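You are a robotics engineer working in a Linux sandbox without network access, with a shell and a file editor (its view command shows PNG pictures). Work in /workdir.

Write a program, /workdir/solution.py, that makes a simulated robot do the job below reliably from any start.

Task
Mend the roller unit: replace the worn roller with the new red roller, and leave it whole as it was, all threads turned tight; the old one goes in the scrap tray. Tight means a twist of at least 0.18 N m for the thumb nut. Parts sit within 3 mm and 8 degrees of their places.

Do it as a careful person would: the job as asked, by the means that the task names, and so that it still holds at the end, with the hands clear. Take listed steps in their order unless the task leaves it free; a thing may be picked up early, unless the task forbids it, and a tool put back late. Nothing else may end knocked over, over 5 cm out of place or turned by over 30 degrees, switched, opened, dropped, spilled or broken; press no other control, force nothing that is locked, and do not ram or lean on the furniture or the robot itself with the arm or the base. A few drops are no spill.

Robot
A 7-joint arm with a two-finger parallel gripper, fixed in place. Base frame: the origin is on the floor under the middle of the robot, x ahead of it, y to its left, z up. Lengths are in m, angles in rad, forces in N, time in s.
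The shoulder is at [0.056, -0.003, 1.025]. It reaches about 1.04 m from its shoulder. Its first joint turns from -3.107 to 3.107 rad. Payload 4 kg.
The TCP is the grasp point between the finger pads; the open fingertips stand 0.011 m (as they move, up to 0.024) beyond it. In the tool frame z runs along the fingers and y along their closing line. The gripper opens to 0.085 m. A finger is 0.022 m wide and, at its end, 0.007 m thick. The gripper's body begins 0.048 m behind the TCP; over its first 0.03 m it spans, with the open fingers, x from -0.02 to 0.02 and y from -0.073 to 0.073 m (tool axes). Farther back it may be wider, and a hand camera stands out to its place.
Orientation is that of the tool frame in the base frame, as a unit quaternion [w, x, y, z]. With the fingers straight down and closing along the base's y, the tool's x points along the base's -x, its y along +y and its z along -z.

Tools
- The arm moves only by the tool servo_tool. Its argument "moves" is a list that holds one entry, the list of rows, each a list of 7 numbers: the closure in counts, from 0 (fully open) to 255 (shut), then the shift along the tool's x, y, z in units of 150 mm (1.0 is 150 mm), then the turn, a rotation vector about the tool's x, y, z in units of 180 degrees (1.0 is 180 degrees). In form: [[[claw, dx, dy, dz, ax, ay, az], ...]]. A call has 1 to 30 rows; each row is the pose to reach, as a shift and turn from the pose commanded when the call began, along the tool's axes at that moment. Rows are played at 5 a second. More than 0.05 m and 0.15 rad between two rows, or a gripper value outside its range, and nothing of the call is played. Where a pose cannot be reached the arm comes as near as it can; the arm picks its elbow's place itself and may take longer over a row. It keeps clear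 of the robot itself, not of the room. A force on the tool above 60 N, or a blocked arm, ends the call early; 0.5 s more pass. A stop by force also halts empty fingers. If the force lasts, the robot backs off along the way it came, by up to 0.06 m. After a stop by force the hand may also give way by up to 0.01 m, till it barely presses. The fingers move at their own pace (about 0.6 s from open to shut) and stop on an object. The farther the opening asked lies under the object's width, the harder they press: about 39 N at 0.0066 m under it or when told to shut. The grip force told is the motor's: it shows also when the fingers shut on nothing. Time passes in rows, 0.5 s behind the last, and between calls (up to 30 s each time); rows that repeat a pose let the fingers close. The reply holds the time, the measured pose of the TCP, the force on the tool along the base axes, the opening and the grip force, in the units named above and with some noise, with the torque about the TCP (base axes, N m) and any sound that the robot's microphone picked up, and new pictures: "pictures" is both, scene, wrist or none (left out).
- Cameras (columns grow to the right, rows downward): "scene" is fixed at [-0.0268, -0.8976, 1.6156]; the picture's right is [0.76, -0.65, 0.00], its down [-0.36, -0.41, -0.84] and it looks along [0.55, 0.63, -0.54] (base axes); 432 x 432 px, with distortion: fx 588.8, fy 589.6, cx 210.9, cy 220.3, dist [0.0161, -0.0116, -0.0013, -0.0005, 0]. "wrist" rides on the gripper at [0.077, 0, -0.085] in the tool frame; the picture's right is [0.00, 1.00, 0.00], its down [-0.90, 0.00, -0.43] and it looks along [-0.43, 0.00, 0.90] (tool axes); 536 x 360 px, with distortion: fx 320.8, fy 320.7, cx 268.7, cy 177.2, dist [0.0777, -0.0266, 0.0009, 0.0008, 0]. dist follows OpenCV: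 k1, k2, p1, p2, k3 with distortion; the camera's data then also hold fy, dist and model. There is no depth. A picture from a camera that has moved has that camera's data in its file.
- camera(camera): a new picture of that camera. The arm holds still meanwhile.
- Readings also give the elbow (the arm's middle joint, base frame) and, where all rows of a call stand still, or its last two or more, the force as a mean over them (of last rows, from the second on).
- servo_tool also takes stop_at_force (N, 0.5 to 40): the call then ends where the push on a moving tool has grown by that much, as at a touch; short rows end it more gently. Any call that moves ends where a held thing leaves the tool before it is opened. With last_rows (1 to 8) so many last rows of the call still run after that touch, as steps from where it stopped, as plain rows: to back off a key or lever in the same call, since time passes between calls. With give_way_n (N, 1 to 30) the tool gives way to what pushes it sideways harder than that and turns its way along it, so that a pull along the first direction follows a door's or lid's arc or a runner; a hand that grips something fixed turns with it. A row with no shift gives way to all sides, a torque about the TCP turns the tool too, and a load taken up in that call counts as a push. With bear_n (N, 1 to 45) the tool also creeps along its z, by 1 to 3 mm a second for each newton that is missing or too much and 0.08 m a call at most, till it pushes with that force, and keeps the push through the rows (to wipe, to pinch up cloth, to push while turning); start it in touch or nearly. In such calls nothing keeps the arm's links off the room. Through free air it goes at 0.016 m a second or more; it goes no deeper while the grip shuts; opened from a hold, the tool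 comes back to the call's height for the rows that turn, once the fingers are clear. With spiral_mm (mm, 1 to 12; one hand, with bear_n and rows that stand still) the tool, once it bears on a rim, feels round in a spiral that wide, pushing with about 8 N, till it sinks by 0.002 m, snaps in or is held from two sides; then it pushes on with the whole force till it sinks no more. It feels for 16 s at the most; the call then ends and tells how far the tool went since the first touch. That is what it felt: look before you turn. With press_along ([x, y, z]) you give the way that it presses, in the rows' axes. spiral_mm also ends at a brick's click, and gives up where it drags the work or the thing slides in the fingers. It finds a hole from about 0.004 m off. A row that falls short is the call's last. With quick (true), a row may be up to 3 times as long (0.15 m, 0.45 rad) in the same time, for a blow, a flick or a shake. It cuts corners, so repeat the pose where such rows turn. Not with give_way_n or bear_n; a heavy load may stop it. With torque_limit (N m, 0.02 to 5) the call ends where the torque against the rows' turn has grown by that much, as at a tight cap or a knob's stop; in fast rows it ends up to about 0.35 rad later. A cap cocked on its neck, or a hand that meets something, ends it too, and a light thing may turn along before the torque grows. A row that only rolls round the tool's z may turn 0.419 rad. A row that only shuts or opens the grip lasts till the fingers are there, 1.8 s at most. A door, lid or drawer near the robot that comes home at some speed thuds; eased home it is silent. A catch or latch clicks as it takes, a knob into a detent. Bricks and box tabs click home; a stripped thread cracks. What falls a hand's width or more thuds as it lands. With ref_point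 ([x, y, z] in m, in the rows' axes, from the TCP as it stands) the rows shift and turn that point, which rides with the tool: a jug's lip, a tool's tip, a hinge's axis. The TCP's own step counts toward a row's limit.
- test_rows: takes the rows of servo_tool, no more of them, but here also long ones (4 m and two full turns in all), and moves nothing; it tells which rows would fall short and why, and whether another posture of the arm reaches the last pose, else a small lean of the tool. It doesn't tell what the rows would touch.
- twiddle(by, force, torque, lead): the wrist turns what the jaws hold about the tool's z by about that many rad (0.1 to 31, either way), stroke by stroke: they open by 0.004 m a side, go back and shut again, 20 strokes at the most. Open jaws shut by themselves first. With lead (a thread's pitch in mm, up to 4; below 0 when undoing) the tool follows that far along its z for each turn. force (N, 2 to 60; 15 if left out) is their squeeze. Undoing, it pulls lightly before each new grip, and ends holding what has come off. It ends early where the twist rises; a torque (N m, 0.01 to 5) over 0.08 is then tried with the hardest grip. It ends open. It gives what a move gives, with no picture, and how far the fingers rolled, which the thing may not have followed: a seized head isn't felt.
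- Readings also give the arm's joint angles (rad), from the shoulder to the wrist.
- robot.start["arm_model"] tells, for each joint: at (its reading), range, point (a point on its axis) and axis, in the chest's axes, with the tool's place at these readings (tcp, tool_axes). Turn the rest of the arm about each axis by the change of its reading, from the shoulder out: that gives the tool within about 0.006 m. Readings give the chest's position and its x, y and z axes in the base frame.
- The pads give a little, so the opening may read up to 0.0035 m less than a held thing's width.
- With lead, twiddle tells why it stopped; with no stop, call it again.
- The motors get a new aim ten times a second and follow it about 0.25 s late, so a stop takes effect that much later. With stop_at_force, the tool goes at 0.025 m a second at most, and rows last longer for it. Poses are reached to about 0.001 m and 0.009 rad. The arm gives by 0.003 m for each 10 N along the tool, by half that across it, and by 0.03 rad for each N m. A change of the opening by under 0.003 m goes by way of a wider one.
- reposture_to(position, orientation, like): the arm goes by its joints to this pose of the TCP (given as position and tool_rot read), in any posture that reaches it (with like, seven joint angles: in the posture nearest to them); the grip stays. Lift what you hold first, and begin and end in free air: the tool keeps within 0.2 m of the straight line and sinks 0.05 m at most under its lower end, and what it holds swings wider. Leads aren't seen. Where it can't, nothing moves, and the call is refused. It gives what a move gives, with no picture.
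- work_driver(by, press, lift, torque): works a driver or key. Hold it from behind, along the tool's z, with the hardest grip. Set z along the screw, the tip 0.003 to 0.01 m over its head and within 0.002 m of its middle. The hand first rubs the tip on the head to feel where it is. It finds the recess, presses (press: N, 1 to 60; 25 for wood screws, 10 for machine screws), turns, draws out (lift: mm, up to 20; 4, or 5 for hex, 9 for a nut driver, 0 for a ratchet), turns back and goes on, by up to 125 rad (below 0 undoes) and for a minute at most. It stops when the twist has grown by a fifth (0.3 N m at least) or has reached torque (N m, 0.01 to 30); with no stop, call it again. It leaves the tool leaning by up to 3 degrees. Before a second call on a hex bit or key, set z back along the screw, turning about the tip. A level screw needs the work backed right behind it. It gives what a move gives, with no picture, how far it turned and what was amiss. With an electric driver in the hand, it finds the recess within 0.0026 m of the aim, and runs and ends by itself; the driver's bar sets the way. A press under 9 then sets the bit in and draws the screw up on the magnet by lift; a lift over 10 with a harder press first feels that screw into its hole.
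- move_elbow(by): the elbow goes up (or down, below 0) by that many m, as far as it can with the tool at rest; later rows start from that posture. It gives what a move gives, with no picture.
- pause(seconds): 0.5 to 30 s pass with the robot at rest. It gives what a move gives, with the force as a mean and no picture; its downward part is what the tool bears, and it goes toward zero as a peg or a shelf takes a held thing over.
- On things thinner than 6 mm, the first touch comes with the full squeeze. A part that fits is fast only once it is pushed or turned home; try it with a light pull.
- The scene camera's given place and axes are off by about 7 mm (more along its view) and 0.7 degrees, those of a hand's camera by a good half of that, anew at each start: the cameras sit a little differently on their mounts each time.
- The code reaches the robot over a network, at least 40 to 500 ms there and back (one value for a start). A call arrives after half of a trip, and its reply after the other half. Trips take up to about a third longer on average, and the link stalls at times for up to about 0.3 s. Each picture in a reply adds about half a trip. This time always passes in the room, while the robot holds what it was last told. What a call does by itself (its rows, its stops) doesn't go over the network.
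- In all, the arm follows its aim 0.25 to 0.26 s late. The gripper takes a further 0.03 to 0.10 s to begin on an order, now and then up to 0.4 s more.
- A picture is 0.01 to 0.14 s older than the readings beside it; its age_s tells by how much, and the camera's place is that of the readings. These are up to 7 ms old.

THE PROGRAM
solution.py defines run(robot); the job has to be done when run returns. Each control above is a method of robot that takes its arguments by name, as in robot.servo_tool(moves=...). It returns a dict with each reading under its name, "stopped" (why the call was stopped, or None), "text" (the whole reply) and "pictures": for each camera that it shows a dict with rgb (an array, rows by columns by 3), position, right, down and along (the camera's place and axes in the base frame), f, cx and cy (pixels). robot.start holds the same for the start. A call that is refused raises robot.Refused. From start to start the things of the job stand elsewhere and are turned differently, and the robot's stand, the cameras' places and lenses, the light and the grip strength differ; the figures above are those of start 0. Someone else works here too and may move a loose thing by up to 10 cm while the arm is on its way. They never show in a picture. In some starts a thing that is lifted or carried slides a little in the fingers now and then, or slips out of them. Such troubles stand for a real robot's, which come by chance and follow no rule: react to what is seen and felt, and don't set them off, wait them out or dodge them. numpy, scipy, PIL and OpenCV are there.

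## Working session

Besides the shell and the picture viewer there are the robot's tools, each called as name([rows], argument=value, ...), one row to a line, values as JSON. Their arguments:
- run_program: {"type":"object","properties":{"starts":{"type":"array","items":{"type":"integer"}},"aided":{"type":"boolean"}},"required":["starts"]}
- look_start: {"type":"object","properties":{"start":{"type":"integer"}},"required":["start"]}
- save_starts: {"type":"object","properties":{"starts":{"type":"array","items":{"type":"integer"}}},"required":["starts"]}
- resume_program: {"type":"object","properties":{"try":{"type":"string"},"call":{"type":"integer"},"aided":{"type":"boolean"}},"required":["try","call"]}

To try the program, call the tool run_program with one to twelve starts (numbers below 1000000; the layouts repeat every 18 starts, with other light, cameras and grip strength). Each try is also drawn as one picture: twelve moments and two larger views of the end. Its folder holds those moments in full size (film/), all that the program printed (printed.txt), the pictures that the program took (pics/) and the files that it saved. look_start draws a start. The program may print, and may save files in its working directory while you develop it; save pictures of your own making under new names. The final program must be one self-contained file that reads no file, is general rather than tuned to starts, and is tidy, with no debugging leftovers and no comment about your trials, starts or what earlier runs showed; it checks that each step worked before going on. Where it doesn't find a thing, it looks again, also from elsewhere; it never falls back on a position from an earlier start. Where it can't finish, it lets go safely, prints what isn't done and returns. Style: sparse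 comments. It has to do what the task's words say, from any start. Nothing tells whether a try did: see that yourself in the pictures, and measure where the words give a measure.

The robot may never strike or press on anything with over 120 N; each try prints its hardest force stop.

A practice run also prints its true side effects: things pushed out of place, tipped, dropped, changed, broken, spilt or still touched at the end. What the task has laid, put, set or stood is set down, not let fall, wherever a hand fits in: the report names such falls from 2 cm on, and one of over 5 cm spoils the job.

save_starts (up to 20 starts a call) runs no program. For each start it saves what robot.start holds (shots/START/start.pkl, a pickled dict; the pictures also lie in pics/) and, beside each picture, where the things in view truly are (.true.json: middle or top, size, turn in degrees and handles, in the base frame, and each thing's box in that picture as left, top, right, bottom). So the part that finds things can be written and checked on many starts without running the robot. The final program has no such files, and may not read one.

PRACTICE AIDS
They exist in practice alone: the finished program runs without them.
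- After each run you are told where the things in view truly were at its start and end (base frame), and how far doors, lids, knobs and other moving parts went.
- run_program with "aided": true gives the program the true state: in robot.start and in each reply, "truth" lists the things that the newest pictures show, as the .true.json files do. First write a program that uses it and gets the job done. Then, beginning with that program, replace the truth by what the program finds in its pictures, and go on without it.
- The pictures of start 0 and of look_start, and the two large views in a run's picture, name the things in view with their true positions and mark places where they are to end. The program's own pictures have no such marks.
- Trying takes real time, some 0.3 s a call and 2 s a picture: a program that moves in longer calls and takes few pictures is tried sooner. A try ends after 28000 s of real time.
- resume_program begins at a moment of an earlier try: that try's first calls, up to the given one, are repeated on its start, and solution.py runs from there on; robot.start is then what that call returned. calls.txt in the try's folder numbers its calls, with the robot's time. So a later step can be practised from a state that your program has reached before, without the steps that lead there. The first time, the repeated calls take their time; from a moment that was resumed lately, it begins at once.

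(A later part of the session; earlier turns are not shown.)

```bash
cd /workdir; sed -n 400,780p dev/src/5_job.py
```

```text
    def pick(self, part):
        bench = self.bench
        if not self.over_seat(part):
            grasp = self.choose_grasp(part, part.pose)
            if grasp is None:
                raise Trouble(f"the {part.name} is out of reach")
            if grasp.room < 0 and not part.round and self.draw_clear(part, grasp):
                raise Mishap("it lay too close to its neighbours to be gripped")
            self.close_on(grasp)
            self.take_hold(part, grasp)
            load = part.points(part.pose)
            return self.lift(max(0.02, 0.008 - bench.headroom(load, 0.006, bench.obstacles(part))))
        if part.is_nut:
            self.unscrew(part)
        else:
            grasp = Grasp.of(part, part.pose, bench.unit.heading)
            self.close_on(grasp)
            self.take_hold(part, grasp)
        self.lift(bench.level + self.stud_top(part) + 0.008 - (self.arm.pose * self.grip).p[2])

    def draw_clear(self, part, grasp):
        """Press the fingertips on a long part, and slide it to where this grasp has room."""
        arm, bench, obstacles = self.arm, self.bench, self.bench.obstacles(part)
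        body, hand = part.points(part.pose), grasp.points()
        if body[:, 2].min() > bench.level + 0.008:
            return False
        shifts = (shift for shift in lattice(0.08, 0.01) if bench.headroom(hand + shift, 0.012, obstacles) > 0
                  and bench.headroom(body + shift + UP * 0.006, 0.003, obstacles) > 0)
        presses = []
        for pitch, side in product((0.0, -0.2, -0.4), (-1, 1)):
            yaw = part.pose.heading + side * PI / 2
            top = vec(*part.pose.p[:2], body[:, 2].max()) - spin(yaw)[:, 0] * 0.3 * part.size[1]
            presses.append(Grasp(Pose(top, tool_axes(yaw)), 0.02, 0.02, 0.0).moved(top, pitch))
        presses = (press.pose for press in presses
                   if arm.works_at(press.pose) and bench.headroom(press.points(), 0.003, obstacles) > 0)
        shift, press = next(shifts, None), next(presses, None)
        if shift is None or press is None:
            return False
        arm.fingers(0.02)
        self.travel(press)
        part.lost = True
        if self.lower(press.shifted(-UP * (np.ptp(body[:, 2]) - 0.002)), 0.03):
            arm.stay(3, bear_n=8)
            arm.play([(k * shift @ arm.aim.R, np.zeros(3)) for k in np.linspace(0.05, 1, 20)], bear_n=8)
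        arm.rise(0.04)
        return True

    def lift(self, height):
        start = self.arm.pose
        for force in (8, 12, 16):
            if not self.arm.feel(start.shifted(UP * height), force, 0.004):
                return
        self.arm.feel(start, 5)
        self.arm.fingers(self.arm.gap + 0.012)
        raise Mishap("it does not lift off")

    # ------------------------------------------------------------ setting down

    def free_spot(self, part, ways, shunned=()):
        """The spot nearest the part's berth with room for one of the ways, each a rest and its grasps; and that way."""
        bench, obstacles = self.bench, self.bench.obstacles(part)
        # The parts that are fitted again must leave the hand room as well.
        obstacles.append(Box(bench.unit, *block(0.104, 0.03, 0.126)))
        ways = [(k, part.points(rest) + UP * 0.001, grasps, np.vstack([grasp.points() for grasp in grasps]))
                for k, (rest, grasps) in enumerate(ways)]
        spots = bench.unit.out([*part.berth, 0]) + lattice(0.45, 0.0125)
        for spot, (k, body, grasps, hand) in product(spots[bench.bare_around(spots) > 0.04], ways):
            if (all(norm(spot - other) > 0.06 for other in shunned)
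                    and all(self.arm.works_at(grasp.pose.shifted(spot), 0.08) for grasp in grasps)
                    and Box(bench.unit, *BASE).plan_distance(body + spot).min() > 0.028
                    and bench.headroom(body + spot, 0.02, obstacles) > 0
                    and bench.headroom(hand + spot, 0.012, obstacles) > -0.001):
                return spot, k
        raise Trouble(f"there is no room for the {part.name}")

    def set_down(self, part, goal, level, slack=0.018):
        """Lower the held part at the goal till it rests, and let go. False if something is in the way."""
        arm = self.arm
        self.travel(goal)
        goal = goal.shifted(UP * (level - goal.out(self.hand_and_load())[:, 2].min()))
        touched = self.lower(goal.shifted(-UP * 0.008), 0.018)
        if not touched or arm.pose.p[2] > goal.p[2] + slack:
            arm.rise(0.03)
            return False
        self.let_go(part, level)
        return True

    def let_go(self, part, level):
        arm = self.arm
        part.lost = not part.round and not part.upright
        part.pose = part.settled(arm.pose * self.grip, level)
        arm.fingers(arm.gap + 0.012)
        height = part.points(part.pose)[:, 2].max() + 0.01 - arm.pose.out(UP * fingertip(0))[2]
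        upward = UP - arm.pose.R[:, 1] * arm.pose.R[2, 1]
        arm.feel(arm.pose.shifted(max(0.025, height) * upward / upward[2]), 20, 0.005)

    def park(self, part):
        """Set the held part down in its berth, lined up with the unit."""
        bench, ways = self.bench, []
        flat = part.settled(part.pose, 0.0)
        tip = spin(-flat.heading) @ flat.R
        if part.on_side(flat) and not part.round:
            # Set down leaning this far, it tips upright.
            tip = turn([0.7, 0, 0])
        for quarter in (0, 2, 1, 3)[:2 if part.upright else 4]:
            rest = part.rested(spin(bench.unit.heading + quarter * PI / 2) @ tip)
            hand = rest * self.grip.inverse()
            sunk = min(0.0, hand.out(hand_points(self.arm.gap))[:, 2].min())
            grasp = Grasp(hand.shifted(-UP * sunk), self.arm.gap, self.arm.gap + 0.014)
            ways += [(rest, [grasp, *after]) for after in self.next_moves(part, part.settled(rest, 0.0))]
        shunned = []
        for slack in (0.012, 0.018, 0.04):
            spot, k = self.free_spot(part, ways, shunned)
            shunned.append(spot)
            if self.set_down(part, ways[k][1][0].pose.shifted(spot), bench.level, slack):
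                return
        raise Trouble(f"the {part.name} cannot be set down")

    # ------------------------------------------------------------ righting a fallen part

    def next_moves(self, part, pose):
        """Ways to pick up a part that stands, or to turn one that does not; each is a series of grasps."""
        yaws = pose.heading + vec(0, PI)
        if pose.R[2, 2] > 0.99:
            return [[Grasp.of(part, pose, yaw)] for yaw in (self.bench.unit.heading + vec(0, PI) if part.round else yaws)]
        if not part.round:
            return [self.somersault(part, pose, yaw) for yaw in yaws if pose.R[2, 2] < -0.99]
        # A quarter turn: it is gripped with the hand leaning one way, and set down with it leaning the other.
        yaws = yaws + PI / 2 if part.on_side(pose) else self.bench.unit.heading + np.arange(4) * PI / 2
        return [[Grasp.of(part, pose, yaw, pitch) for pitch in PITCHES[::sense]] for sense, yaw in product((1, -1), yaws)
                if not part.is_nut or (turn(spin(yaw)[:, 1] * sense * PI / 2) @ pose.R)[2, 2] > -0.5]

    def somersault(self, part, pose, yaw):
        """Held by one end, a long part swings past the vertical, then pivots in the fingers to lie right side up."""
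        ahead, hold, pitch = spin(yaw)[:, 0], 0.085, PITCHES[1]
        first = Grasp.of(part, pose, yaw, pitch, 2 * part.size[1], at=vec(hold * np.sign(ahead @ pose.R[:, 0]), 0, 0.002))
        foot, lever = vec(*pose.p[:2], part.underside(pose)), hold + part.size[0]
        grasps = [first]
        for k in np.linspace(0, 1, 7):
            swing = k * SWUNG
            pinch = foot + ahead * (hold * np.cos(swing) + 0.05 * k) + UP * (0.035 + lever * np.sin(swing))
            grasps.append(first.moved(pinch, pitch - swing))
        toe = pinch - lever * (ahead * np.cos(SWUNG) + UP * np.sin(SWUNG)) - UP * 0.035
        for k in np.linspace(0, 1, 9):
            # The far end trails along the bench.
            swing = SWUNG + k * (PI - np.arcsin((first.depth + 0.003) / lever) - SWUNG)
            pinch = toe + ahead * (lever * np.cos(swing) - 0.02 * k) + UP * lever * np.sin(swing)
            grasps.append(first.moved(pinch, (pitch - SWUNG) * (1 - k)))
        return grasps

    def stand_up(self, part):
        arm, bench, obstacles = self.arm, self.bench, self.bench.obstacles(part)
        on_bench = part.underside(part.pose) < bench.level + 0.003
        for grasps in self.next_moves(part, part.pose) if on_bench else ():
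            if (not any(map(grasps[0].is_like, self.failed_grasps))
                    and all(arm.works_at(grasp.pose) and bench.headroom(grasp.points(), 0.006, obstacles) > 0
                            for grasp in grasps)):
                break
        else:
            self.pick(part)
            return self.park(part)
        self.close_on(grasps[0])
        self.take_hold(part, grasps[0])
        self.lift(0.02)
        if part.round:
            if not self.set_down(part, grasps[1].pose, bench.level):
                raise Mishap("there is no room to stand it up")
            return
        if arm.follow([arm.state(grasp.pose) for grasp in grasps[1:8]], 0.015):
            raise Mishap("it met something as it swung")
        self.lower(grasps[8].pose, 0.02)
        arm.follow([arm.state(grasp.pose) for grasp in grasps[9:]], 0.005, stop_at_force=15)
        place = part.pose
        self.let_go(part, bench.level)
        part.pose = place

    def scrap(self, part):
        bench, tray = self.bench, self.tray
        for view in self.tray_views():
            places = bench.places(tray, tray.pose.p, 0.15, 0.008)
            found = sightings(view, tray, places, 0.008, bench.obstacles(tray)[:len(bench.fixed)])
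            if found and found[0][0] > FOUND and view.sees(found[0][1].out(tray.contour(0))).mean() > 0.7:
                tray.pose = found[0][1]
                break
        else:
            raise Trouble("the scrap tray is not to be found")
        # The fingers open along the tray's length.
        yaws = [tray.pose.heading + side * PI / 2 for side in (-1, 1)]
        yaw = min(yaws, key=lambda yaw: abs(wrap(yaw - self.arm.middle_yaw(tray.pose.p))))
        goal = self.arm.leaned(Pose(tray.pose.p + UP * 0.12, tool_axes(yaw))).shifted(-UP * 0.06)
        if not self.set_down(part, goal, bench.level + TRAY_FLOOR):
            raise Mishap("it does not go into the tray")

    def tray_views(self):
        heading = self.bench.unit.heading
        for x, y, turned in ((0, 0, 0), (-0.08, 0, 0), (0.08, 0, 0), (0, 0, PI), (0, 0.08, PI / 2)):
            yield self.view_from(self.tray.pose.p + self.bench.unit.R @ vec(x, y, 0.19), heading + turned)

    # ------------------------------------------------------------ fitting

    def gauge(self, part):
        """Look how the part sits in the fingers. True if it has not slid."""
        arm = self.arm
        view, expected = arm.look(), arm.pose * self.grip
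        tilt = 0.03 if part.size[0] > 0.015 else 0.002
        middle = Pose(UP * part.middle, np.eye(3))
        pose = view.align(part.outline, expected, np.outer(np.linspace(-0.008, 0.008, 65), arm.pose.R[:, 0]))[1]
        pose = fit([view], part.outline, pose, (0.002, 0.0003, 0.0001, 0.002, tilt, 0.004), axes=arm.pose.R)
        slid = norm((pose * middle).p - (expected * middle).p)
        if evidence(view, part, pose) < SEATED or slid > 0.0015 or norm(rotvec_of(expected.R.T @ pose.R)) > 0.04:
            return False
        self.grip = arm.pose.inverse() * pose
        return True

    def insert(self, part):
        arm, bench = self.arm, self.bench
        if self.grip.R[2, 2] > -0.998 or arm.gap > part.width + 0.004:
            # A grip that would not do at the unit is changed by way of the bench.
            return self.park(part)
        seat = bench.seat(part)
        if part.is_nut:
            seat.R = spin(arm.middle_yaw(seat.p) + SWING)
        top = bench.level + self.stud_top(part)
        self.travel(seat * self.grip.inverse())
        if not self.gauge(part):
            raise Mishap("it has slid in the fingers")
        goal = seat * self.grip.inverse()
        arm.settle(goal.shifted(UP * (top + 0.004 - seat.p[2])))
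        rest = THREAD_LENGTH if part.is_nut else 0.0
        for force in (5, 8, 11, 14):
            if force > 5 and (arm.pose * self.grip).p[2] > top - 0.003:
                arm.stay(2, bear_n=8, spiral_mm=force / 3)
            arm.feel(goal.shifted(UP * (rest - 0.004)), force, 0.001 if part.is_nut else 0.002)
            if arm.pose.p[2] - goal.p[2] < rest + 0.002:
                break
        else:
            self.lift(top + 0.008 - (arm.pose * self.grip).p[2])
            raise Mishap("it does not go onto its studs")
        if part.is_nut:
            self.screw_on(part)
        else:
            arm.fingers(part.width + 0.014)
        part.pose = bench.seat(part)

    # ------------------------------------------------------------ the nuts

    def nut_comes_away(self):
        """A light pull: a nut on its thread stops the hand at once."""
        start = self.arm.pose
        self.arm.feel(start.shifted(UP * 0.009), 6, 0.001)
        return self.arm.pose.p[2] - start.p[2] > 0.006

    def nut_grasp(self, nut, side):
        seat = self.bench.seat(nut)
        pose = Pose(vec(*seat.p[:2], nut.pose.p[2]), seat.R)
        return Grasp.of(nut, pose, self.arm.middle_yaw(seat.p) + side * SWING)

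    def wind_back(self, nut, side):
        """Let go of the nut, and turn the open hand to one end of the wrist's swing."""
        self.arm.holding = 0.0
        self.arm.roll(self.arm.middle_yaw(nut.pose.p) + side * SWING, nut.width + 0.012)
        self.arm.follow([self.arm.state(self.nut_grasp(nut, side).pose)])

    def unscrew(self, nut):
        arm, rise = self.arm, THREAD_PITCH * SWING / PI
        highest = self.bench.seat(nut).p[2] + THREAD_LENGTH
        self.close_on(self.nut_grasp(nut, -1))
        for _ in range(20):
            arm.roll(arm.middle_yaw(nut.pose.p) + SWING, SHUT, rise)
            if arm.gap < 0.8 * nut.width:
                raise Mishap("the fingers lost the nut")
            nut.pose.p[2] = min(nut.pose.p[2] + rise, highest)
            self.take_hold(nut, self.nut_grasp(nut, 1))
            if self.nut_comes_away():
                return
            self.wind_back(nut, -1)
        raise Trouble(f"the {nut.name} does not come off")

    def screw_on(self, nut):
        arm, sink = self.arm, THREAD_PITCH * SWING / PI
        seat, middle = self.bench.seat(nut), arm.middle_yaw(arm.pose.p)
        start = arm.pose
        for _ in range(3):
            arm.roll(middle - SWING, SHUT, bear_n=5, torque_limit=0.25)
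            if not self.nut_comes_away():
                break
            arm.roll(middle + SWING, SHUT)
            arm.settle(start.shifted(UP * 0.005))
            arm.feel(start.shifted(-UP * 0.003), 5, 0.001)
        else:
            raise Mishap("it does not take to its thread")
        nut.pose = seat.shifted(UP * (THREAD_LENGTH - sink))
        for _ in range(16):
            self.wind_back(nut, 1)
            if not arm.roll(middle - SWING, nut.width - 0.003, -sink, torque_limit=0.12):
                nut.pose.p[2] = max(nut.pose.p[2] - sink, seat.p[2])
            elif nut.pose.p[2] < seat.p[2] + 0.002:
                break
        arm.fingers(nut.width + 0.014)

    def tighten(self, nut):
        """Turn the nut till it resists with the full twist, and again from a fresh grip."""
        arm, grasp = self.arm, self.nut_grasp(nut, 0).pose
        arm.fingers(nut.width + 0.014)
        self.travel(grasp)
        if arm.feel(grasp, 6, 0.004):
            raise Trouble(f"the fingers do not go over the {nut.name}")
        firm = 0
        for _ in range(6):
            self.wind_back(nut, 0)
            arm.settle(grasp)
            stopped = arm.twiddle(by=6, force=15, torque=TIGHT, lead=1000 * THREAD_PITCH)
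            firm = firm + 1 if "rose to the torque" in str(stopped) else 0
            if firm == 2:
                return
        raise Trouble(f"the {nut.name} does not get tight")

    # ------------------------------------------------------------ putting it together

    def transfer(self, part, arrived, deliver):
        """Look, then do what the part needs next, till it is seen where it belongs."""
        for _ in range(ATTEMPTS):
            try:
                if self.held:
                    self.park(part)
                self.locate(part)
                if arrived(part):
                    return
                if part.upright or deliver == self.scrap:
                    self.pick(part)
                    deliver(part)
                else:
                    self.stand_up(part)
            except Mishap as mishap:
                print(f"{part.name}: {mishap}")
                if isinstance(mishap, Slip):
                    part.pose, part.lost = Pose((self.arm.pose * self.grip).p, np.eye(3)), True
        raise Trouble(f"the {part.name} did not get there in {ATTEMPTS} attempts")

    def inspect(self):
        self.arm.fingers(self.arm.gap + 0.004)
        self.travel(self.arm.pose.shifted(UP * 0.05))
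        self.arm.fingers(WIDEST)
        for place in ((0, 0.02, 0.19, PI / 2), (0, 0, 0.2), (0, 0, 0.2, PI)):
            if self.view_of_unit(*place).support(unit_outline, self.bench.unit) > 0.6:
                return
        raise Trouble("the unit does not look as it did")

    def withdraw(self):
        """Set down whatever is held, and take the hand clear."""
        arm = self.arm
        try:
            if self.held:
                self.park(self.held)
        except (Trouble, arm.robot.Refused):
            if self.held:
                arm.feel(Pose(vec(*arm.pose.p[:2], self.bench.level), arm.pose.R), 3, 0.003)
        arm.fingers(max(arm.opening, min(arm.gap + 0.012, WIDEST)))
        arm.rise(max(0.0, self.bench.level + 0.25 - arm.pose.p[2]))


def run(robot):
    job = Job(robot)
    steps = job.steps()
    try:
        while steps:
            steps[0][1]()
            print("done:", steps.pop(0)[0])
    except (Trouble, robot.Refused) as trouble:
        print("Stopped:", trouble)
        print("Not done:", "; ".join(name for name, _ in steps))
    job.withdraw()
```

```bash
cd /workdir; cat dev/harness.py; cat dev/res.sh dev/build.sh dev/lg.sh; cat dev/tools.py; ls runs; cat runs/019_start12/printed.txt | cut -c1-220 | head -150
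```

```text
# ---------------------------------------------------------------- test harness
import base64, zlib, builtins, os, pickle, sys, traceback
_run, _evidence = run, evidence
LOG = open("log.txt", "w", buffering=1)
CFG = dict(budget=6000, calls=3500)
STATE = dict(job=None, clock=0, calls=0, pics=0)
def log(*a): builtins.print(*a, file=LOG)
def dump_state(job):
    b = job.bench
    return dict(level=b.level, unit=(b.unit.p, b.unit.R), bare=np.packbits(b.inland < 0), eye=(job.arm.eye.p, job.arm.eye.R), opening=job.arm.opening, model=job.arm.robot.start["arm_model"],
                parts=[q.pose and (q.pose.p, q.pose.R, q.lost, q.station) for q in b.parts], known=len(b.fixed) < len(FRAME) + 3)
def load_state(robot, d):
    tap = Tap(robot); tap.start = dict(robot.start, arm_model=d["model"], pictures=dict(wrist=dict(position=(0, 0, 0), right=(1, 0, 0), down=(0, 1, 0), along=(0, 0, 1))))
    job = Job(tap); b = job.bench; b.level = d["level"]; job.place_unit(Pose(*d["unit"])); job.arm.eye = Pose(*d["eye"]); job.arm.opening = d["opening"]
    bare = np.unpackbits(d["bare"])[:b.inland.size].reshape(b.inland.shape)
    b.inland = b.CELL * (cv2.distanceTransform(1 - bare, cv2.DIST_L2, 5) - cv2.distanceTransform(bare, cv2.DIST_L2, 5))
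    for q, v in zip(b.parts, d["parts"]):
        if v: q.pose, q.lost, q.station = Pose(v[0], v[1]), v[2], v[3]
    if d["known"]: del b.fixed[len(FRAME) + SHAFTS.index(job.worn.station)]
    return job
def drops(wanted, seed=None):
    """Open the fingers somewhere on a carry; wanted maps a part's name to the number of drops."""
    rng = np.random.default_rng(seed if seed is not None else int.from_bytes(os.urandom(4), "little"))
    def meddle(tap, name, kw):
        job, f, who = STATE["job"], sys._getframe(2), []
        while f and len(who) < 6: who.append(f.f_code.co_name); f = f.f_back
        if name != "servo_tool" or not job.held or "travel" not in who or not wanted.get(job.held.name): return
        rows = kw["moves"][0]
        if len(rows) < 5 or (job.arm.pose * job.grip).p[2] < job.bench.level + 0.06 and "insert" not in who and "scrap" not in who: return
        wanted[job.held.name] -= 1
        k = int(rng.integers(1, len(rows) - 1)) if "insert" in who else int(rng.integers(1, max(2, int(len(rows) * 0.6))))
        wide = float(max(0, 255 * (1 - (job.arm.gap + 0.008) / WIDEST)))
        kw["moves"] = [rows[:k] + [[wide] + r[1:] for r in rows[k:k + 2]] + [[255.0] + rows[k + 1][1:]] * 4]
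        log("## DROP", job.held.name, "row", k, "of", len(rows))
    CFG["meddle"] = meddle
def print(*a):
    log("##", "%.0f" % STATE["clock"], "call", STATE["calls"], *a)
    if STATE["job"].bench.unit and not STATE["job"].held: pickle.dump(dump_state(STATE["job"]), open("state_%04d.st" % STATE["calls"], "wb"))
    if not str(a[0]).startswith("done"): builtins.print("%.0f" % STATE["clock"], *[str(x)[:160] for x in a])
def evidence(view, part, pose, blockers=()):
    e = _evidence(view, part, pose, blockers)
    if sys._getframe(1).f_code.co_name != "<listcomp>" and sys._getframe(1).f_code.co_name != "tumbled" and (e > 0.25 or sys._getframe(1).f_code.co_name != "sightings"):
        log("     ev", sys._getframe(1).f_code.co_name, part.name, "%.2f" % e, np.round(pose.p, 4), "h %.3f up %.2f" % (pose.heading, pose.R[2, 2]))
    return e
_tumbled = tumbled
def tumbled(views, part, near, obstacles):
    s, pose = _tumbled(views, part, near, obstacles)
    log("     ev tumbled", part.name, "%.2f" % s, np.round(pose.out(UP * part.size[2] / 2), 4), "h %.3f tilt %.0f" % (pose.heading, np.degrees(np.arccos(np.clip(pose.R[2, 2], -1, 1)))))
    return s, pose
class Spent(BaseException): pass
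class Tap:
    def __init__(s, robot):
        s.robot, s.start, s.Refused = robot, robot.start, robot.Refused
    def __getattr__(s, name):
        def call(**kw):
            if STATE["clock"] > CFG["budget"] or STATE["calls"] > CFG["calls"]: raise Spent()
            if "meddle" in CFG: CFG["meddle"](s, name, kw)
            f, who = sys._getframe(1), []
            while f and len(who) < 7 and f.f_code.co_name not in ("run", "<lambda>"):
                who.append(f.f_code.co_name); f = f.f_back
            r = getattr(s.robot, name)(**kw)
            STATE["clock"] = r["clock"]; STATE["calls"] += 1
            w, x, y, z = r["tool_rot"]; R = Rotation.from_quat([x, y, z, w]).as_matrix()
            log(STATE["calls"], "%.1f" % r["clock"], "<".join(w_ for w_ in who if w_ not in ("play", "follow", "stay")), len(kw["moves"][0]) if "moves" in kw else name,
                {k: v for k, v in kw.items() if k not in ("moves", "like")} or "", r["position"], "yaw %.3f tilt %.3f" % (yaw_of(R), np.arccos(min(1, -R[2, 2]))), "J[%s]" % " ".join("%.1f" % a for a in r["joint angles"]),
                "F", r["contact_force"], "M", r["moment"], "gap", r["finger_gap"], r["grasp_force"], "STOP %s" % r["stopped"] if r.get("stopped") else "",
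                *[l for l in r["text"].split("\n") if l.split(":")[0] not in KNOWN and not l.startswith(("joints allow", "mean force"))])
            for P in r.get("pictures", {}).values():
                STATE["pics"] += 1; job = STATE["job"]
                n = "%03d_%s" % (STATE["pics"], [w_ for w_ in who if w_ not in ("play", "stay", "look", "view_from", "view_of_unit", "<listcomp>")][0])
                pickle.dump(dict(P=P, p=vec(*r["position"]), R=R, gap=r["finger_gap"], eye=(job.arm.eye.p, job.arm.eye.R), truth=r.get("truth"), clock=r["clock"],
                                 unit=job.bench.unit and (job.bench.unit.p, job.bench.unit.R), held=job.held and (job.held.name, job.grip.p, job.grip.R),
                                 parts={q.name: (q.pose.p, q.pose.R, q.lost, q.station) for q in job.bench.parts if q.pose}), open(n + ".pkl", "wb"))
                log("   PIC", n, "; ".join("%s %s y%s t%s" % (t["name"], t.get("centre", t.get("top")), t.get("yaw"), t.get("tilt")) for t in r.get("truth") or [] if "knurled" not in t["name"] and "guide" not in t["name"]))
            return r
        return call
KNOWN = {"clock", "position", "tool_rot", "contact_force", "moment", "finger_gap", "grasp_force", "joint angles", "elbow", "chest position", "chest axes", "stopped", ""}
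_init = Job.__init__
def _hook(self, robot): STATE["job"] = self; _init(self, robot)
Job.__init__ = _hook
def run(robot):
    try:
        if "resume" in CFG: CFG["resume"](load_state(robot, pickle.loads(zlib.decompress(base64.b64decode(CFG["state"])))))
        else: _run(Tap(robot))
    except Spent: builtins.print("BUDGET SPENT")
    except Exception: traceback.print_exc(file=LOG); builtins.print(traceback.format_exc()[-700:])
    builtins.print("clock %(clock).0f calls %(calls)d pics %(pics)d" % STATE)
#!/bin/bash
# res.sh STATEFILE 'python body using job' : solution.py = source + harness + state + script
cd /workdir; python3 - "$1" "$2" <<'P' > /tmp/extra.py
import sys,base64,zlib,textwrap
print('CFG["state"]=%r'%base64.b64encode(zlib.compress(open(sys.argv[1],'rb').read())).decode())
print('def _resume(job):\n'+textwrap.indent(sys.argv[2],'    ')+'\nCFG["resume"]=_resume')
P
dev/build.sh dev/harness.py /tmp/extra.py
#!/bin/bash
cd /workdir; cat dev/src/*.py "$@" > solution.py; python3 -c "import ast;ast.parse(open('/workdir/solution.py').read())" && wc -l solution.py
#!/bin/bash
# lg.sh run from to [width]: log lines between two clock values, shortened
awk -v a=$2 -v b=$3 '/^[0-9]+ [0-9.]+ /{t=$2} t>=a && t<=b' /workdir/runs/$1/log.txt | sed 's/joints allow a turn.*//; s/mean force: [^]]*]//; s/stopped in row \([0-9]*\): the force.*/force r\1/; s/<transfer//; s/<_resume//; s/stop_at_force/saf/; s/ M \[[^]]*\]//; s/ j7 [-0-9.]*//; s/\(PIC [^ ]*\) .*/\1/' | sed "s/{'pictures': 'wrist'}//" | cut -c1-${4:-210}
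import pickle, glob, os, time
for _f in sorted(glob.glob('/workdir/dev/src/*.py')): exec(compile(open(_f).read(), _f, 'exec'))
def load(f, mount=None):
    d = pickle.load(open(f, 'rb'))
    T = Pose(d['p'], d['R'])
    eye = mount if isinstance(mount, Pose) else Pose(*d['eye']) if 'eye' in d else T.inverse() * camera_pose(d['P'])
    v = View(d['P'], T, d.get('gap', 0.085), eye)
    v.truth = d.get('truth'); v.name = os.path.basename(f)[:-4]; v.extra = d; v.rgb = d['P']['rgb'].astype(np.float32); v.tool = Pose(d['p'], d['R']); v.gap = d.get('gap')
    return v
def overlay(v, items, sc=3, crop=None, blockers=(), text=''):
    im = cv2.resize(np.clip((v.rgb / 255) ** 0.8 * 255, 0, 255).astype(np.uint8)[:, :, ::-1], None, fx=sc, fy=sc, interpolation=cv2.INTER_CUBIC)
    for outline, pose in items:
        for u in v.trace(outline, pose, blockers)[1]:
            cv2.circle(im, tuple(int(round(t * 4)) for t in (u + 0.5) * sc - 0.5), 4, (255, 0, 255), -1, cv2.LINE_AA, 2)
    if crop is not None:
        u = (v.project(crop[0]) * sc).astype(int); h = int(crop[1] * sc)
        im = cv2.copyMakeBorder(im, 2000, 2000, 2000, 2000, 0)[u[1] + 2000 - h:u[1] + 2000 + h, u[0] + 2000 - h:u[0] + 2000 + h].copy()
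    cv2.putText(im, v.name + ' ' + text, (3, 12), 0, 0.4, (0, 255, 255), 1)
    return im
def sheet(ims, cols, out='/tmp/b.png'):
    h = max(i.shape[0] for i in ims); w = max(i.shape[1] for i in ims); rows = -(-len(ims) // cols)
    M = np.zeros((rows * h, cols * w, 3), np.uint8)
    for k, i in enumerate(ims): M[(k // cols) * h:(k // cols) * h + i.shape[0], (k % cols) * w:(k % cols) * w + i.shape[1]] = i
    cv2.imwrite(out, M)
002_start8
003_start8
004_start8
005_start0
005_start1
005_start10
005_start11
005_start14
005_start2
005_start3
005_start5
006_start17
006_start3
006_start5
006_start7
007_start3
008_start0
008_start11
008_start3
008_start5
009_start0
009_start12
009_start14
009_start7
010_start12
011_start12
012_start12
013_start12
014_start12
015_start12
016_start12
017_start12
018_start12
019_start12
647 top plate: it lay too close to its neighbours to be gripped
797 top plate: the fingers met something on the way down
828 top plate: the fingers met something on the way down
858 top plate: the fingers met something on the way down
894 top plate: the fingers met something on the way down
950 top plate: the fingers met something on the way down
986 top plate: the fingers met something on the way down
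1018 top plate: the fingers met something on the way down
1055 top plate: the fingers met something on the way down
1087 top plate: the fingers met something on the way down
1183 top plate: the fingers did not close on it
Traceback (most recent call last):
  File "solution.py", line 1772, in run
    if "resume" in CFG: CFG["resume"](load_state(robot, pickle.loads(zlib.decompress(base64.b64decode(CFG["state"])))))
                        ~~~~~~~~~~~~~^^^^^^^^^^^^^^^^^^^^^^^^^^^^^^^^^^^^^^^^^^^^^^^^^^^^^^^^^^^^^^^^^^^^^^^^^^^^^^^^^^
  File "solution.py", line 1780, in _resume
    job.transfer(p, job.is_aside, job.park); print("parked")
    ~~~~~~~~~~~~^^^^^^^^^^^^^^^^^^^^^^^^^^^
  File "solution.py", line 1653, in transfer
    raise Trouble(f"the {part.name} did not get there in {ATTEMPTS} attempts")
<run_path>.Trouble: the top plate did not get there in 12 attempts

clock 1183 calls 150 pics 28
```

```bash
cd /workdir; dev/lg.sh 019_start12 590 770 260 | head -90; grep PIC runs/019_start12/log.txt | sed 's/; scrap.*//' | cut -c1-330 | head -14
```

```text
1 591.6 fingers<locate 2  [0.632, -0.1003, 0.9599] yaw -1.571 tilt 0.003 J[-0.5 0.9 -0.9 1.1 0.6 1.4 1.4] F [0.5, 0.5, 0.5] gap 0.0852 0.0 
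2 597.6 travel<lookouts<search_long<locate 24  [0.6377, -0.1001, 0.961] yaw 2.221 tilt 0.007 J[-0.3 0.8 -0.3 1.1 0.2 1.4 -0.9] F [-0.2, 1.1, -0.5] gap 0.0852 0.0 
3 600.0 travel<lookouts<search_long<locate 7  [0.64, -0.0993, 0.9596] yaw 1.571 tilt 0.002 J[-0.3 0.7 -0.2 1.0 0.1 1.4 -1.5] F [0.0, -1.1, 0.7] gap 0.0852 0.2 
4 601.2 look<lookouts<search_long<locate 1  [0.64, -0.0996, 0.9594] yaw 1.574 tilt 0.002 J[-0.3 0.7 -0.2 1.0 0.1 1.4 -1.5] F [-0.6, 0.6, 0.9] gap 0.0852 0.0 
   PIC 001_lookouts
5 605.9 travel<lookouts<search_long<locate 17  [0.6393, -0.1002, 0.9596] yaw -3.136 tilt 0.007 J[-0.4 0.8 -0.5 1.0 0.4 1.4 -0.0] F [-0.4, 0.1, 0.3] gap 0.0852 0.0 
6 607.1 look<lookouts<search_long<locate 1  [0.6394, -0.1001, 0.9598] yaw -3.138 tilt 0.007 J[-0.4 0.8 -0.5 1.0 0.4 1.4 -0.0] F [0.6, -0.1, 0.2] gap 0.0852 0.1 
   PIC 002_lookouts
7 611.9 travel<lookouts<search_long<locate 17  [0.64, -0.0999, 0.9599] yaw -1.569 tilt 0.000 J[-0.5 0.9 -0.8 1.0 0.6 1.5 1.4] F [0.2, 0.3, 0.4] gap 0.0852 0.0 
8 613.0 look<lookouts<search_long<locate 1  [0.6401, -0.0998, 0.9603] yaw -1.569 tilt 0.003 J[-0.5 0.9 -0.8 1.0 0.6 1.5 1.4] F [0.1, -0.3, 0.4] gap 0.0852 0.1 
   PIC 003_lookouts
     ev tumbled top plate 0.97 [ 0.5927 -0.0662  0.7529] h 1.643 tilt 173
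9 628.7 fingers<draw_clear<pick<stand_up 2  [0.6401, -0.0998, 0.9602] yaw -1.569 tilt 0.003 J[-0.5 0.9 -0.8 1.0 0.6 1.5 1.4] F [-1.1, -0.4, 1.3] gap 0.0197 0.0 
10 632.9 travel<draw_clear<pick<stand_up 16  [0.6012, -0.0658, 0.8224] yaw -3.068 tilt 0.004 J[-0.4 0.8 -0.5 1.4 0.4 1.0 -0.1] F [-0.9, 0.2, -0.7] gap 0.0197 0.2 
11 635.3 feel<lower<draw_clear<pick<stand_up 7 {'saf': 4} [0.6004, -0.0652, 0.7971] yaw -3.068 tilt 0.006 J[-0.4 0.9 -0.4 1.4 0.4 0.9 -0.1] F [0.4, -0.5, -0.8] gap 0.0197 0.0 
12 638.1 feel<lower<draw_clear<pick<stand_up 20 {'saf': 3} [0.5988, -0.0654, 0.7862] yaw -3.068 tilt 0.004 J[-0.4 0.9 -0.4 1.5 0.4 0.9 -0.1] F [0.4, -0.1, 1.0] gap 0.0197 0.0 STOP force r9
13 639.6 draw_clear<pick<stand_up 3 {'bear_n': 8} [0.5992, -0.0659, 0.786] yaw -3.070 tilt 0.003 J[-0.4 0.9 -0.4 1.5 0.4 0.9 -0.1] F [-5.6, -0.7, 10.3] gap 0.0197 0.1 
14 644.6 draw_clear<pick<stand_up 20 {'bear_n': 8} [0.5835, -0.0655, 0.781] yaw -3.068 tilt 0.010 J[-0.4 0.9 -0.4 1.5 0.4 0.8 -0.1] F [1.7, -0.3, 7.1] gap 0.0197 0.1 
15 647.4 feel<rise<draw_clear<pick<stand_up 9 {'saf': 20} [0.5806, -0.0664, 0.8171] yaw -3.068 tilt 0.003 J[-0.4 0.8 -0.4 1.5 0.4 0.9 -0.1] F [-0.3, 0.2, -1.2] gap 0.0197 0.1 
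## 647 call 15 top plate: it lay too close to its neighbours to be gripped
16 649.2 fingers<locate 2  [0.5804, -0.0664, 0.8167] yaw -3.068 tilt 0.002 J[-0.4 0.8 -0.4 1.5 0.4 0.9 -0.1] F [-1.5, 0.6, -0.8] gap 0.0853 0.1 
17 653.6 travel<lookouts<search_long<locate 17  [0.592, -0.0651, 0.9584] yaw 1.574 tilt 0.003 J[-0.2 0.6 -0.1 1.3 0.0 1.2 -1.5] F [-1.0, 0.7, -0.4] gap 0.0853 0.1 
18 654.8 look<lookouts<search_long<locate 1  [0.5919, -0.0651, 0.9582] yaw 1.574 tilt 0.003 J[-0.2 0.6 -0.1 1.3 0.0 1.2 -1.5] F [0.2, 0.9, -0.2] gap 0.0853 0.0 
   PIC 004_lookouts
19 659.6 travel<lookouts<search_long<locate 17  [0.5917, -0.0665, 0.9596] yaw -3.140 tilt 0.004 J[-0.4 0.7 -0.4 1.3 0.3 1.3 -0.1] F [-0.2, 0.1, 0.4] gap 0.0853 0.0 
20 660.8 look<lookouts<search_long<locate 1  [0.5917, -0.0664, 0.9595] yaw 3.142 tilt 0.004 J[-0.4 0.7 -0.4 1.3 0.3 1.3 -0.1] F [-0.9, -0.6, -0.4] gap 0.0853 0.1 
   PIC 005_lookouts
21 665.6 travel<lookouts<search_long<locate 17  [0.591, -0.0654, 0.9589] yaw -1.576 tilt 0.003 J[-0.5 0.7 -0.8 1.3 0.5 1.3 1.3] F [-1.0, -0.3, -0.2] gap 0.0853 0.0 
22 666.8 look<lookouts<search_long<locate 1  [0.5911, -0.0653, 0.9591] yaw -1.576 tilt 0.002 J[-0.5 0.7 -0.8 1.3 0.5 1.3 1.3] F [-0.7, 0.0, -0.3] gap 0.0853 0.0 
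   PIC 006_lookouts
     ev tumbled top plate 0.97 [ 0.5777 -0.0667  0.7499] h -1.500 tilt 180
23 680.7 fingers<close_on<pick<stand_up 2  [0.5911, -0.0653, 0.959] yaw -1.568 tilt 0.002 J[-0.6 0.7 -0.8 1.3 0.5 1.3 1.3] F [0.7, 0.4, 0.2] gap 0.0702 0.2 
24 686.6 travel<close_on<pick<stand_up 24  [0.5762, -0.0098, 0.8359] yaw 2.190 tilt 0.004 J[-0.1 0.7 -0.1 1.5 0.1 0.9 -1.0] F [0.2, -0.3, 0.1] gap 0.0702 0.1 
25 688.8 travel<close_on<pick<stand_up 6  [0.5726, 0.0029, 0.8361] yaw 1.643 tilt 0.000 J[0.0 0.7 0.0 1.6 -0.0 0.9 -1.5] F [-0.6, 0.1, -0.1] gap 0.0702 0.0 
26 693.4 feel<close_on<pick<stand_up 18 {'saf': 6} [0.5729, 0.0031, 0.7664] yaw 1.644 tilt 0.003 J[0.0 0.8 0.0 1.6 -0.0 0.7 -1.5] F [0.2, -1.1, -0.4] gap 0.0702 0.0 
27 694.6 settle<close_on<pick<stand_up 1  [0.5728, 0.0036, 0.7658] yaw 1.644 tilt 0.003 J[0.0 0.8 0.0 1.6 -0.0 0.7 -1.5] F [-0.7, -0.4, -0.1] gap 0.0702 0.0 
28 696.7 fingers<close_on<pick<stand_up 2  [0.573, 0.0036, 0.7659] yaw 1.644 tilt 0.002 J[0.0 0.8 0.0 1.6 -0.0 0.7 -1.5] F [-0.4, 0.2, 0.0] gap 0.0562 39.6 
29 698.9 feel<lift<pick<stand_up 6 {'saf': 8} [0.5722, 0.004, 0.7879] yaw 1.644 tilt 0.006 J[0.0 0.8 0.0 1.6 -0.0 0.8 -1.5] F [-0.4, -0.9, -1.3] gap 0.0562 39.6 
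30 703.0 travel<set_down<park<stand_up 12  [0.5429, -0.1703, 0.8241] yaw 1.574 tilt 0.006 J[-0.3 0.7 0.0 1.6 -0.0 0.8 -1.2] F [-0.4, 0.4, -2.7] gap 0.0562 39.8 
31 706.6 feel<lower<set_down<park<stand_up 13 {'saf': 4} [0.5421, -0.1694, 0.7753] yaw 1.574 tilt 0.004 J[-0.3 0.8 0.0 1.6 -0.0 0.7 -1.2] F [0.6, 0.4, -2.0] gap 0.0562 39.6 
32 709.1 feel<lower<set_down<park<stand_up 12 {'saf': 3} [0.5412, -0.1695, 0.7677] yaw 1.574 tilt 0.004 J[-0.3 0.8 0.0 1.6 0.0 0.7 -1.2] F [0.0, -0.1, -0.8] gap 0.0562 39.6 STOP force r8
33 710.7 fingers<let_go<set_down<park<stand_up 2  [0.5414, -0.1696, 0.768] yaw 1.574 tilt 0.004 J[-0.3 0.8 0.0 1.6 0.0 0.7 -1.2] F [-0.2, 0.0, 0.6] gap 0.0682 0.1 
34 712.9 feel<let_go<set_down<park<stand_up 6 {'saf': 20} [0.5424, -0.1687, 0.7918] yaw 1.574 tilt 0.004 J[-0.3 0.8 0.0 1.6 0.0 0.8 -1.2] F [0.0, -0.8, 0.3] gap 0.0682 0.0 
35 714.5 fingers<locate 2  [0.5418, -0.1691, 0.7915] yaw 1.574 tilt 0.004 J[-0.3 0.8 -0.0 1.6 -0.0 0.8 -1.2] F [-0.6, -0.6, -0.6] gap 0.085 0.0 
36 717.5 travel<lookouts<search_long<locate 10  [0.5402, -0.1013, 0.9592] yaw 1.574 tilt 0.002 J[-0.2 0.5 0.0 1.5 -0.0 1.2 -1.3] F [-0.1, -0.4, -0.6] gap 0.085 0.0 
37 718.7 look<lookouts<search_long<locate 1  [0.5402, -0.1013, 0.9589] yaw 1.574 tilt 0.004 J[-0.2 0.5 0.0 1.5 -0.0 1.2 -1.3] F [-0.5, 0.2, -1.0] gap 0.085 0.1 
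   PIC 007_lookouts
38 723.5 travel<lookouts<search_long<locate 17  [0.5419, -0.1003, 0.9604] yaw -3.140 tilt 0.004 J[-0.4 0.5 -0.4 1.5 0.2 1.2 0.0] F [0.1, -0.2, 0.2] gap 0.085 0.0 
39 724.6 look<lookouts<search_long<locate 1  [0.542, -0.1004, 0.9601] yaw -3.142 tilt 0.004 J[-0.4 0.5 -0.4 1.5 0.2 1.2 0.0] F [0.3, 0.7, -0.4] gap 0.085 0.0 
   PIC 008_lookouts
40 729.4 travel<lookouts<search_long<locate 17  [0.5414, -0.1005, 0.9605] yaw -1.574 tilt 0.003 J[-0.7 0.6 -0.8 1.5 0.4 1.2 1.4] F [0.4, -0.5, 0.3] gap 0.085 0.1 
41 730.6 look<lookouts<search_long<locate 1  [0.5414, -0.1005, 0.9606] yaw -1.574 tilt 0.003 J[-0.7 0.6 -0.8 1.5 0.4 1.2 1.4] F [1.2, -0.3, 0.6] gap 0.085 0.1 
   PIC 009_lookouts
     ev tumbled top plate 0.69 [ 0.6247 -0.0953  0.7682] h 1.574 tilt 90
42 747.4 travel<lookouts<search_long<locate 6  [0.6169, -0.0958, 0.9598] yaw -1.574 tilt 0.002 J[-0.5 0.8 -0.7 1.1 0.5 1.4 1.4] F [0.5, 0.3, 0.3] gap 0.085 0.1 
43 748.6 look<lookouts<search_long<locate 1  [0.6167, -0.0959, 0.9601] yaw -1.574 tilt 0.002 J[-0.5 0.8 -0.7 1.2 0.5 1.4 1.4] F [0.3, -0.4, -0.4] gap 0.085 0.1 
   PIC 010_lookouts
44 753.4 travel<lookouts<search_long<locate 17  [0.6158, -0.0952, 0.9593] yaw -3.138 tilt 0.004 J[-0.4 0.7 -0.4 1.2 0.2 1.3 0.0] F [0.1, 0.1, -0.1] gap 0.085 0.0 
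45 754.5 look<lookouts<search_long<locate 1  [0.6157, -0.0954, 0.9597] yaw -3.136 tilt 0.004 J[-0.4 0.7 -0.4 1.2 0.2 1.3 0.0] F [0.3, 0.7, 0.4] gap 0.085 0.0 
   PIC 011_lookouts
46 759.3 travel<lookouts<search_long<locate 17  [0.6163, -0.0951, 0.9598] yaw 1.571 tilt 0.000 J[-0.2 0.7 0.0 1.2 0.0 1.3 -1.4] F [0.7, -1.5, 0.4] gap 0.085 0.1 
47 760.5 look<lookouts<search_long<locate 1  [0.6163, -0.0953, 0.9597] yaw 1.574 tilt 0.003 J[-0.2 0.7 0.0 1.2 0.0 1.3 -1.4] F [0.1, 0.0, -0.2] gap 0.085 0.1 
   PIC 012_lookouts
     ev tumbled top plate 0.63 [ 0.6296 -0.0868  0.7531] h 1.569 tilt 99
   PIC 001_lookouts red roller [0.771, 0.023, 0.765] y121.0 t0; thrust collar [0.66, -0.056, 0.82] y-90.0 t0; thrust collar [0.66, -0.1, 0.82] y-90.0 t0; thrust collar [0.66, -0.144, 0.82] y-90.0 t0; top plate [0.593, -0.066, 0.752] y-86.0 t174; finger guard [0.45, -0.1, 0.75] y-90.0 t0; spacer sleeve [0.535, 0.037, 0.747] y-90.
   PIC 002_lookouts red roller [0.771, 0.023, 0.765] y121.0 t0; thrust collar [0.66, -0.056, 0.82] y-90.0 t0; thrust collar [0.66, -0.1, 0.82] y-90.0 t0; thrust collar [0.66, -0.144, 0.82] y-90.0 t0; top plate [0.593, -0.066, 0.752] y-86.0 t174; finger guard [0.45, -0.1, 0.75] y-90.0 t0; spacer sleeve [0.535, 0.037, 0.747] y-90.
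   PIC 003_lookouts red roller [0.771, 0.023, 0.765] y121.0 t0; thrust collar [0.66, -0.056, 0.82] y-90.0 t0; thrust collar [0.66, -0.1, 0.82] y-90.0 t0; thrust collar [0.66, -0.144, 0.82] y-90.0 t0; top plate [0.593, -0.066, 0.752] y-86.0 t174; finger guard [0.45, -0.1, 0.75] y-90.0 t0; spacer sleeve [0.535, 0.037, 0.747] y-90.
   PIC 004_lookouts red roller [0.771, 0.023, 0.765] y121.0 t0; thrust collar [0.66, -0.056, 0.82] y-90.0 t0; thrust collar [0.66, -0.1, 0.82] y-90.0 t0; thrust collar [0.66, -0.144, 0.82] y-90.0 t0; top plate [0.578, -0.067, 0.748] y-86.0 t180; finger guard [0.45, -0.1, 0.75] y-90.0 t0; spacer sleeve [0.535, 0.037, 0.747] y-90.
   PIC 005_lookouts red roller [0.771, 0.023, 0.765] y121.0 t0; thrust collar [0.66, -0.056, 0.82] y-90.0 t0; thrust collar [0.66, -0.1, 0.82] y-90.0 t0; thrust collar [0.66, -0.144, 0.82] y-90.0 t0; top plate [0.578, -0.067, 0.748] y-86.0 t180; finger guard [0.45, -0.1, 0.75] y-90.0 t0; spacer sleeve [0.535, 0.037, 0.747] y-90.
   PIC 006_lookouts red roller [0.771, 0.023, 0.765] y121.0 t0; thrust collar [0.66, -0.056, 0.82] y-90.0 t0; thrust collar [0.66, -0.1, 0.82] y-90.0 t0; thrust collar [0.66, -0.144, 0.82] y-90.0 t0; top plate [0.578, -0.067, 0.748] y-86.0 t180; finger guard [0.45, -0.1, 0.75] y-90.0 t0; spacer sleeve [0.535, 0.037, 0.747] y-90.
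   PIC 007_lookouts red roller [0.771, 0.023, 0.765] y121.0 t0; thrust collar [0.66, -0.056, 0.82] y-90.0 t0; thrust collar [0.66, -0.1, 0.82] y-90.0 t0; thrust collar [0.66, -0.144, 0.82] y-90.0 t0; top plate [0.542, -0.24, 0.75] y-90.0 t178; finger guard [0.45, -0.1, 0.75] y-90.0 t0; spacer sleeve [0.535, 0.037, 0.747] y-90.0 
   PIC 008_lookouts red roller [0.771, 0.023, 0.765] y121.0 t0; top plate [0.542, -0.24, 0.75] y-90.0 t178; finger guard [0.45, -0.1, 0.75] y-90.0 t0; spacer sleeve [0.535, 0.037, 0.747] y-90.0 t0; spacer sleeve [0.535, -0.237, 0.747] y-90.0 t0; thumb nut [0.476, 0.04, 0.748] y91.0 t0; thumb nut [0.475, -0.24, 0.748] y-53.0 t0; 
   PIC 009_lookouts red roller [0.771, 0.023, 0.765] y121.0 t0; thrust collar [0.66, -0.056, 0.82] y-90.0 t0; thrust collar [0.66, -0.1, 0.82] y-90.0 t0; thrust collar [0.66, -0.144, 0.82] y-90.0 t0; top plate [0.542, -0.24, 0.75] y-90.0 t178; finger guard [0.45, -0.1, 0.75] y-90.0 t0; spacer sleeve [0.535, 0.037, 0.747] y-90.0 
   PIC 010_lookouts red roller [0.771, 0.023, 0.765] y121.0 t0; thrust collar [0.66, -0.056, 0.82] y-90.0 t0; thrust collar [0.66, -0.1, 0.82] y-90.0 t0; thrust collar [0.66, -0.144, 0.82] y-90.0 t0; top plate [0.542, -0.24, 0.75] y-90.0 t178; finger guard [0.45, -0.1, 0.75] y-90.0 t0; spacer sleeve [0.535, 0.037, 0.747] y-90.0 
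   PIC 011_lookouts red roller [0.771, 0.023, 0.765] y121.0 t0; thrust collar [0.66, -0.056, 0.82] y-90.0 t0; thrust collar [0.66, -0.1, 0.82] y-90.0 t0; thrust collar [0.66, -0.144, 0.82] y-90.0 t0; top plate [0.542, -0.24, 0.75] y-90.0 t178; finger guard [0.45, -0.1, 0.75] y-90.0 t0; spacer sleeve [0.535, 0.037, 0.747] y-90.0 
   PIC 012_lookouts red roller [0.771, 0.023, 0.765] y121.0 t0; thrust collar [0.66, -0.056, 0.82] y-90.0 t0; thrust collar [0.66, -0.1, 0.82] y-90.0 t0; thrust collar [0.66, -0.144, 0.82] y-90.0 t0; top plate [0.542, -0.24, 0.75] y-90.0 t178; finger guard [0.45, -0.1, 0.75] y-90.0 t0; spacer sleeve [0.535, 0.037, 0.747] y-90.0 
   PIC 013_see_loose red roller [0.771, 0.023, 0.765] y121.0 t0; thrust collar [0.66, -0.056, 0.82] y-90.0 t0; thrust collar [0.66, -0.1, 0.82] y-90.0 t0; thrust collar [0.66, -0.144, 0.82] y-90.0 t0; top plate [0.542, -0.24, 0.75] y-90.0 t178; finger guard [0.45, -0.1, 0.75] y-90.0 t0; spacer sleeve [0.535, 0.037, 0.747] y-90.0
   PIC 014_see_loose red roller [0.771, 0.023, 0.765] y121.0 t0; thrust collar [0.66, -0.056, 0.82] y-90.0 t0; thrust collar [0.66, -0.1, 0.82] y-90.0 t0; thrust collar [0.66, -0.144, 0.82] y-90.0 t0; top plate [0.542, -0.24, 0.75] y-90.0 t178; finger guard [0.45, -0.1, 0.75] y-90.0 t0; spacer sleeve [0.535, 0.037, 0.747] y-90.0
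```

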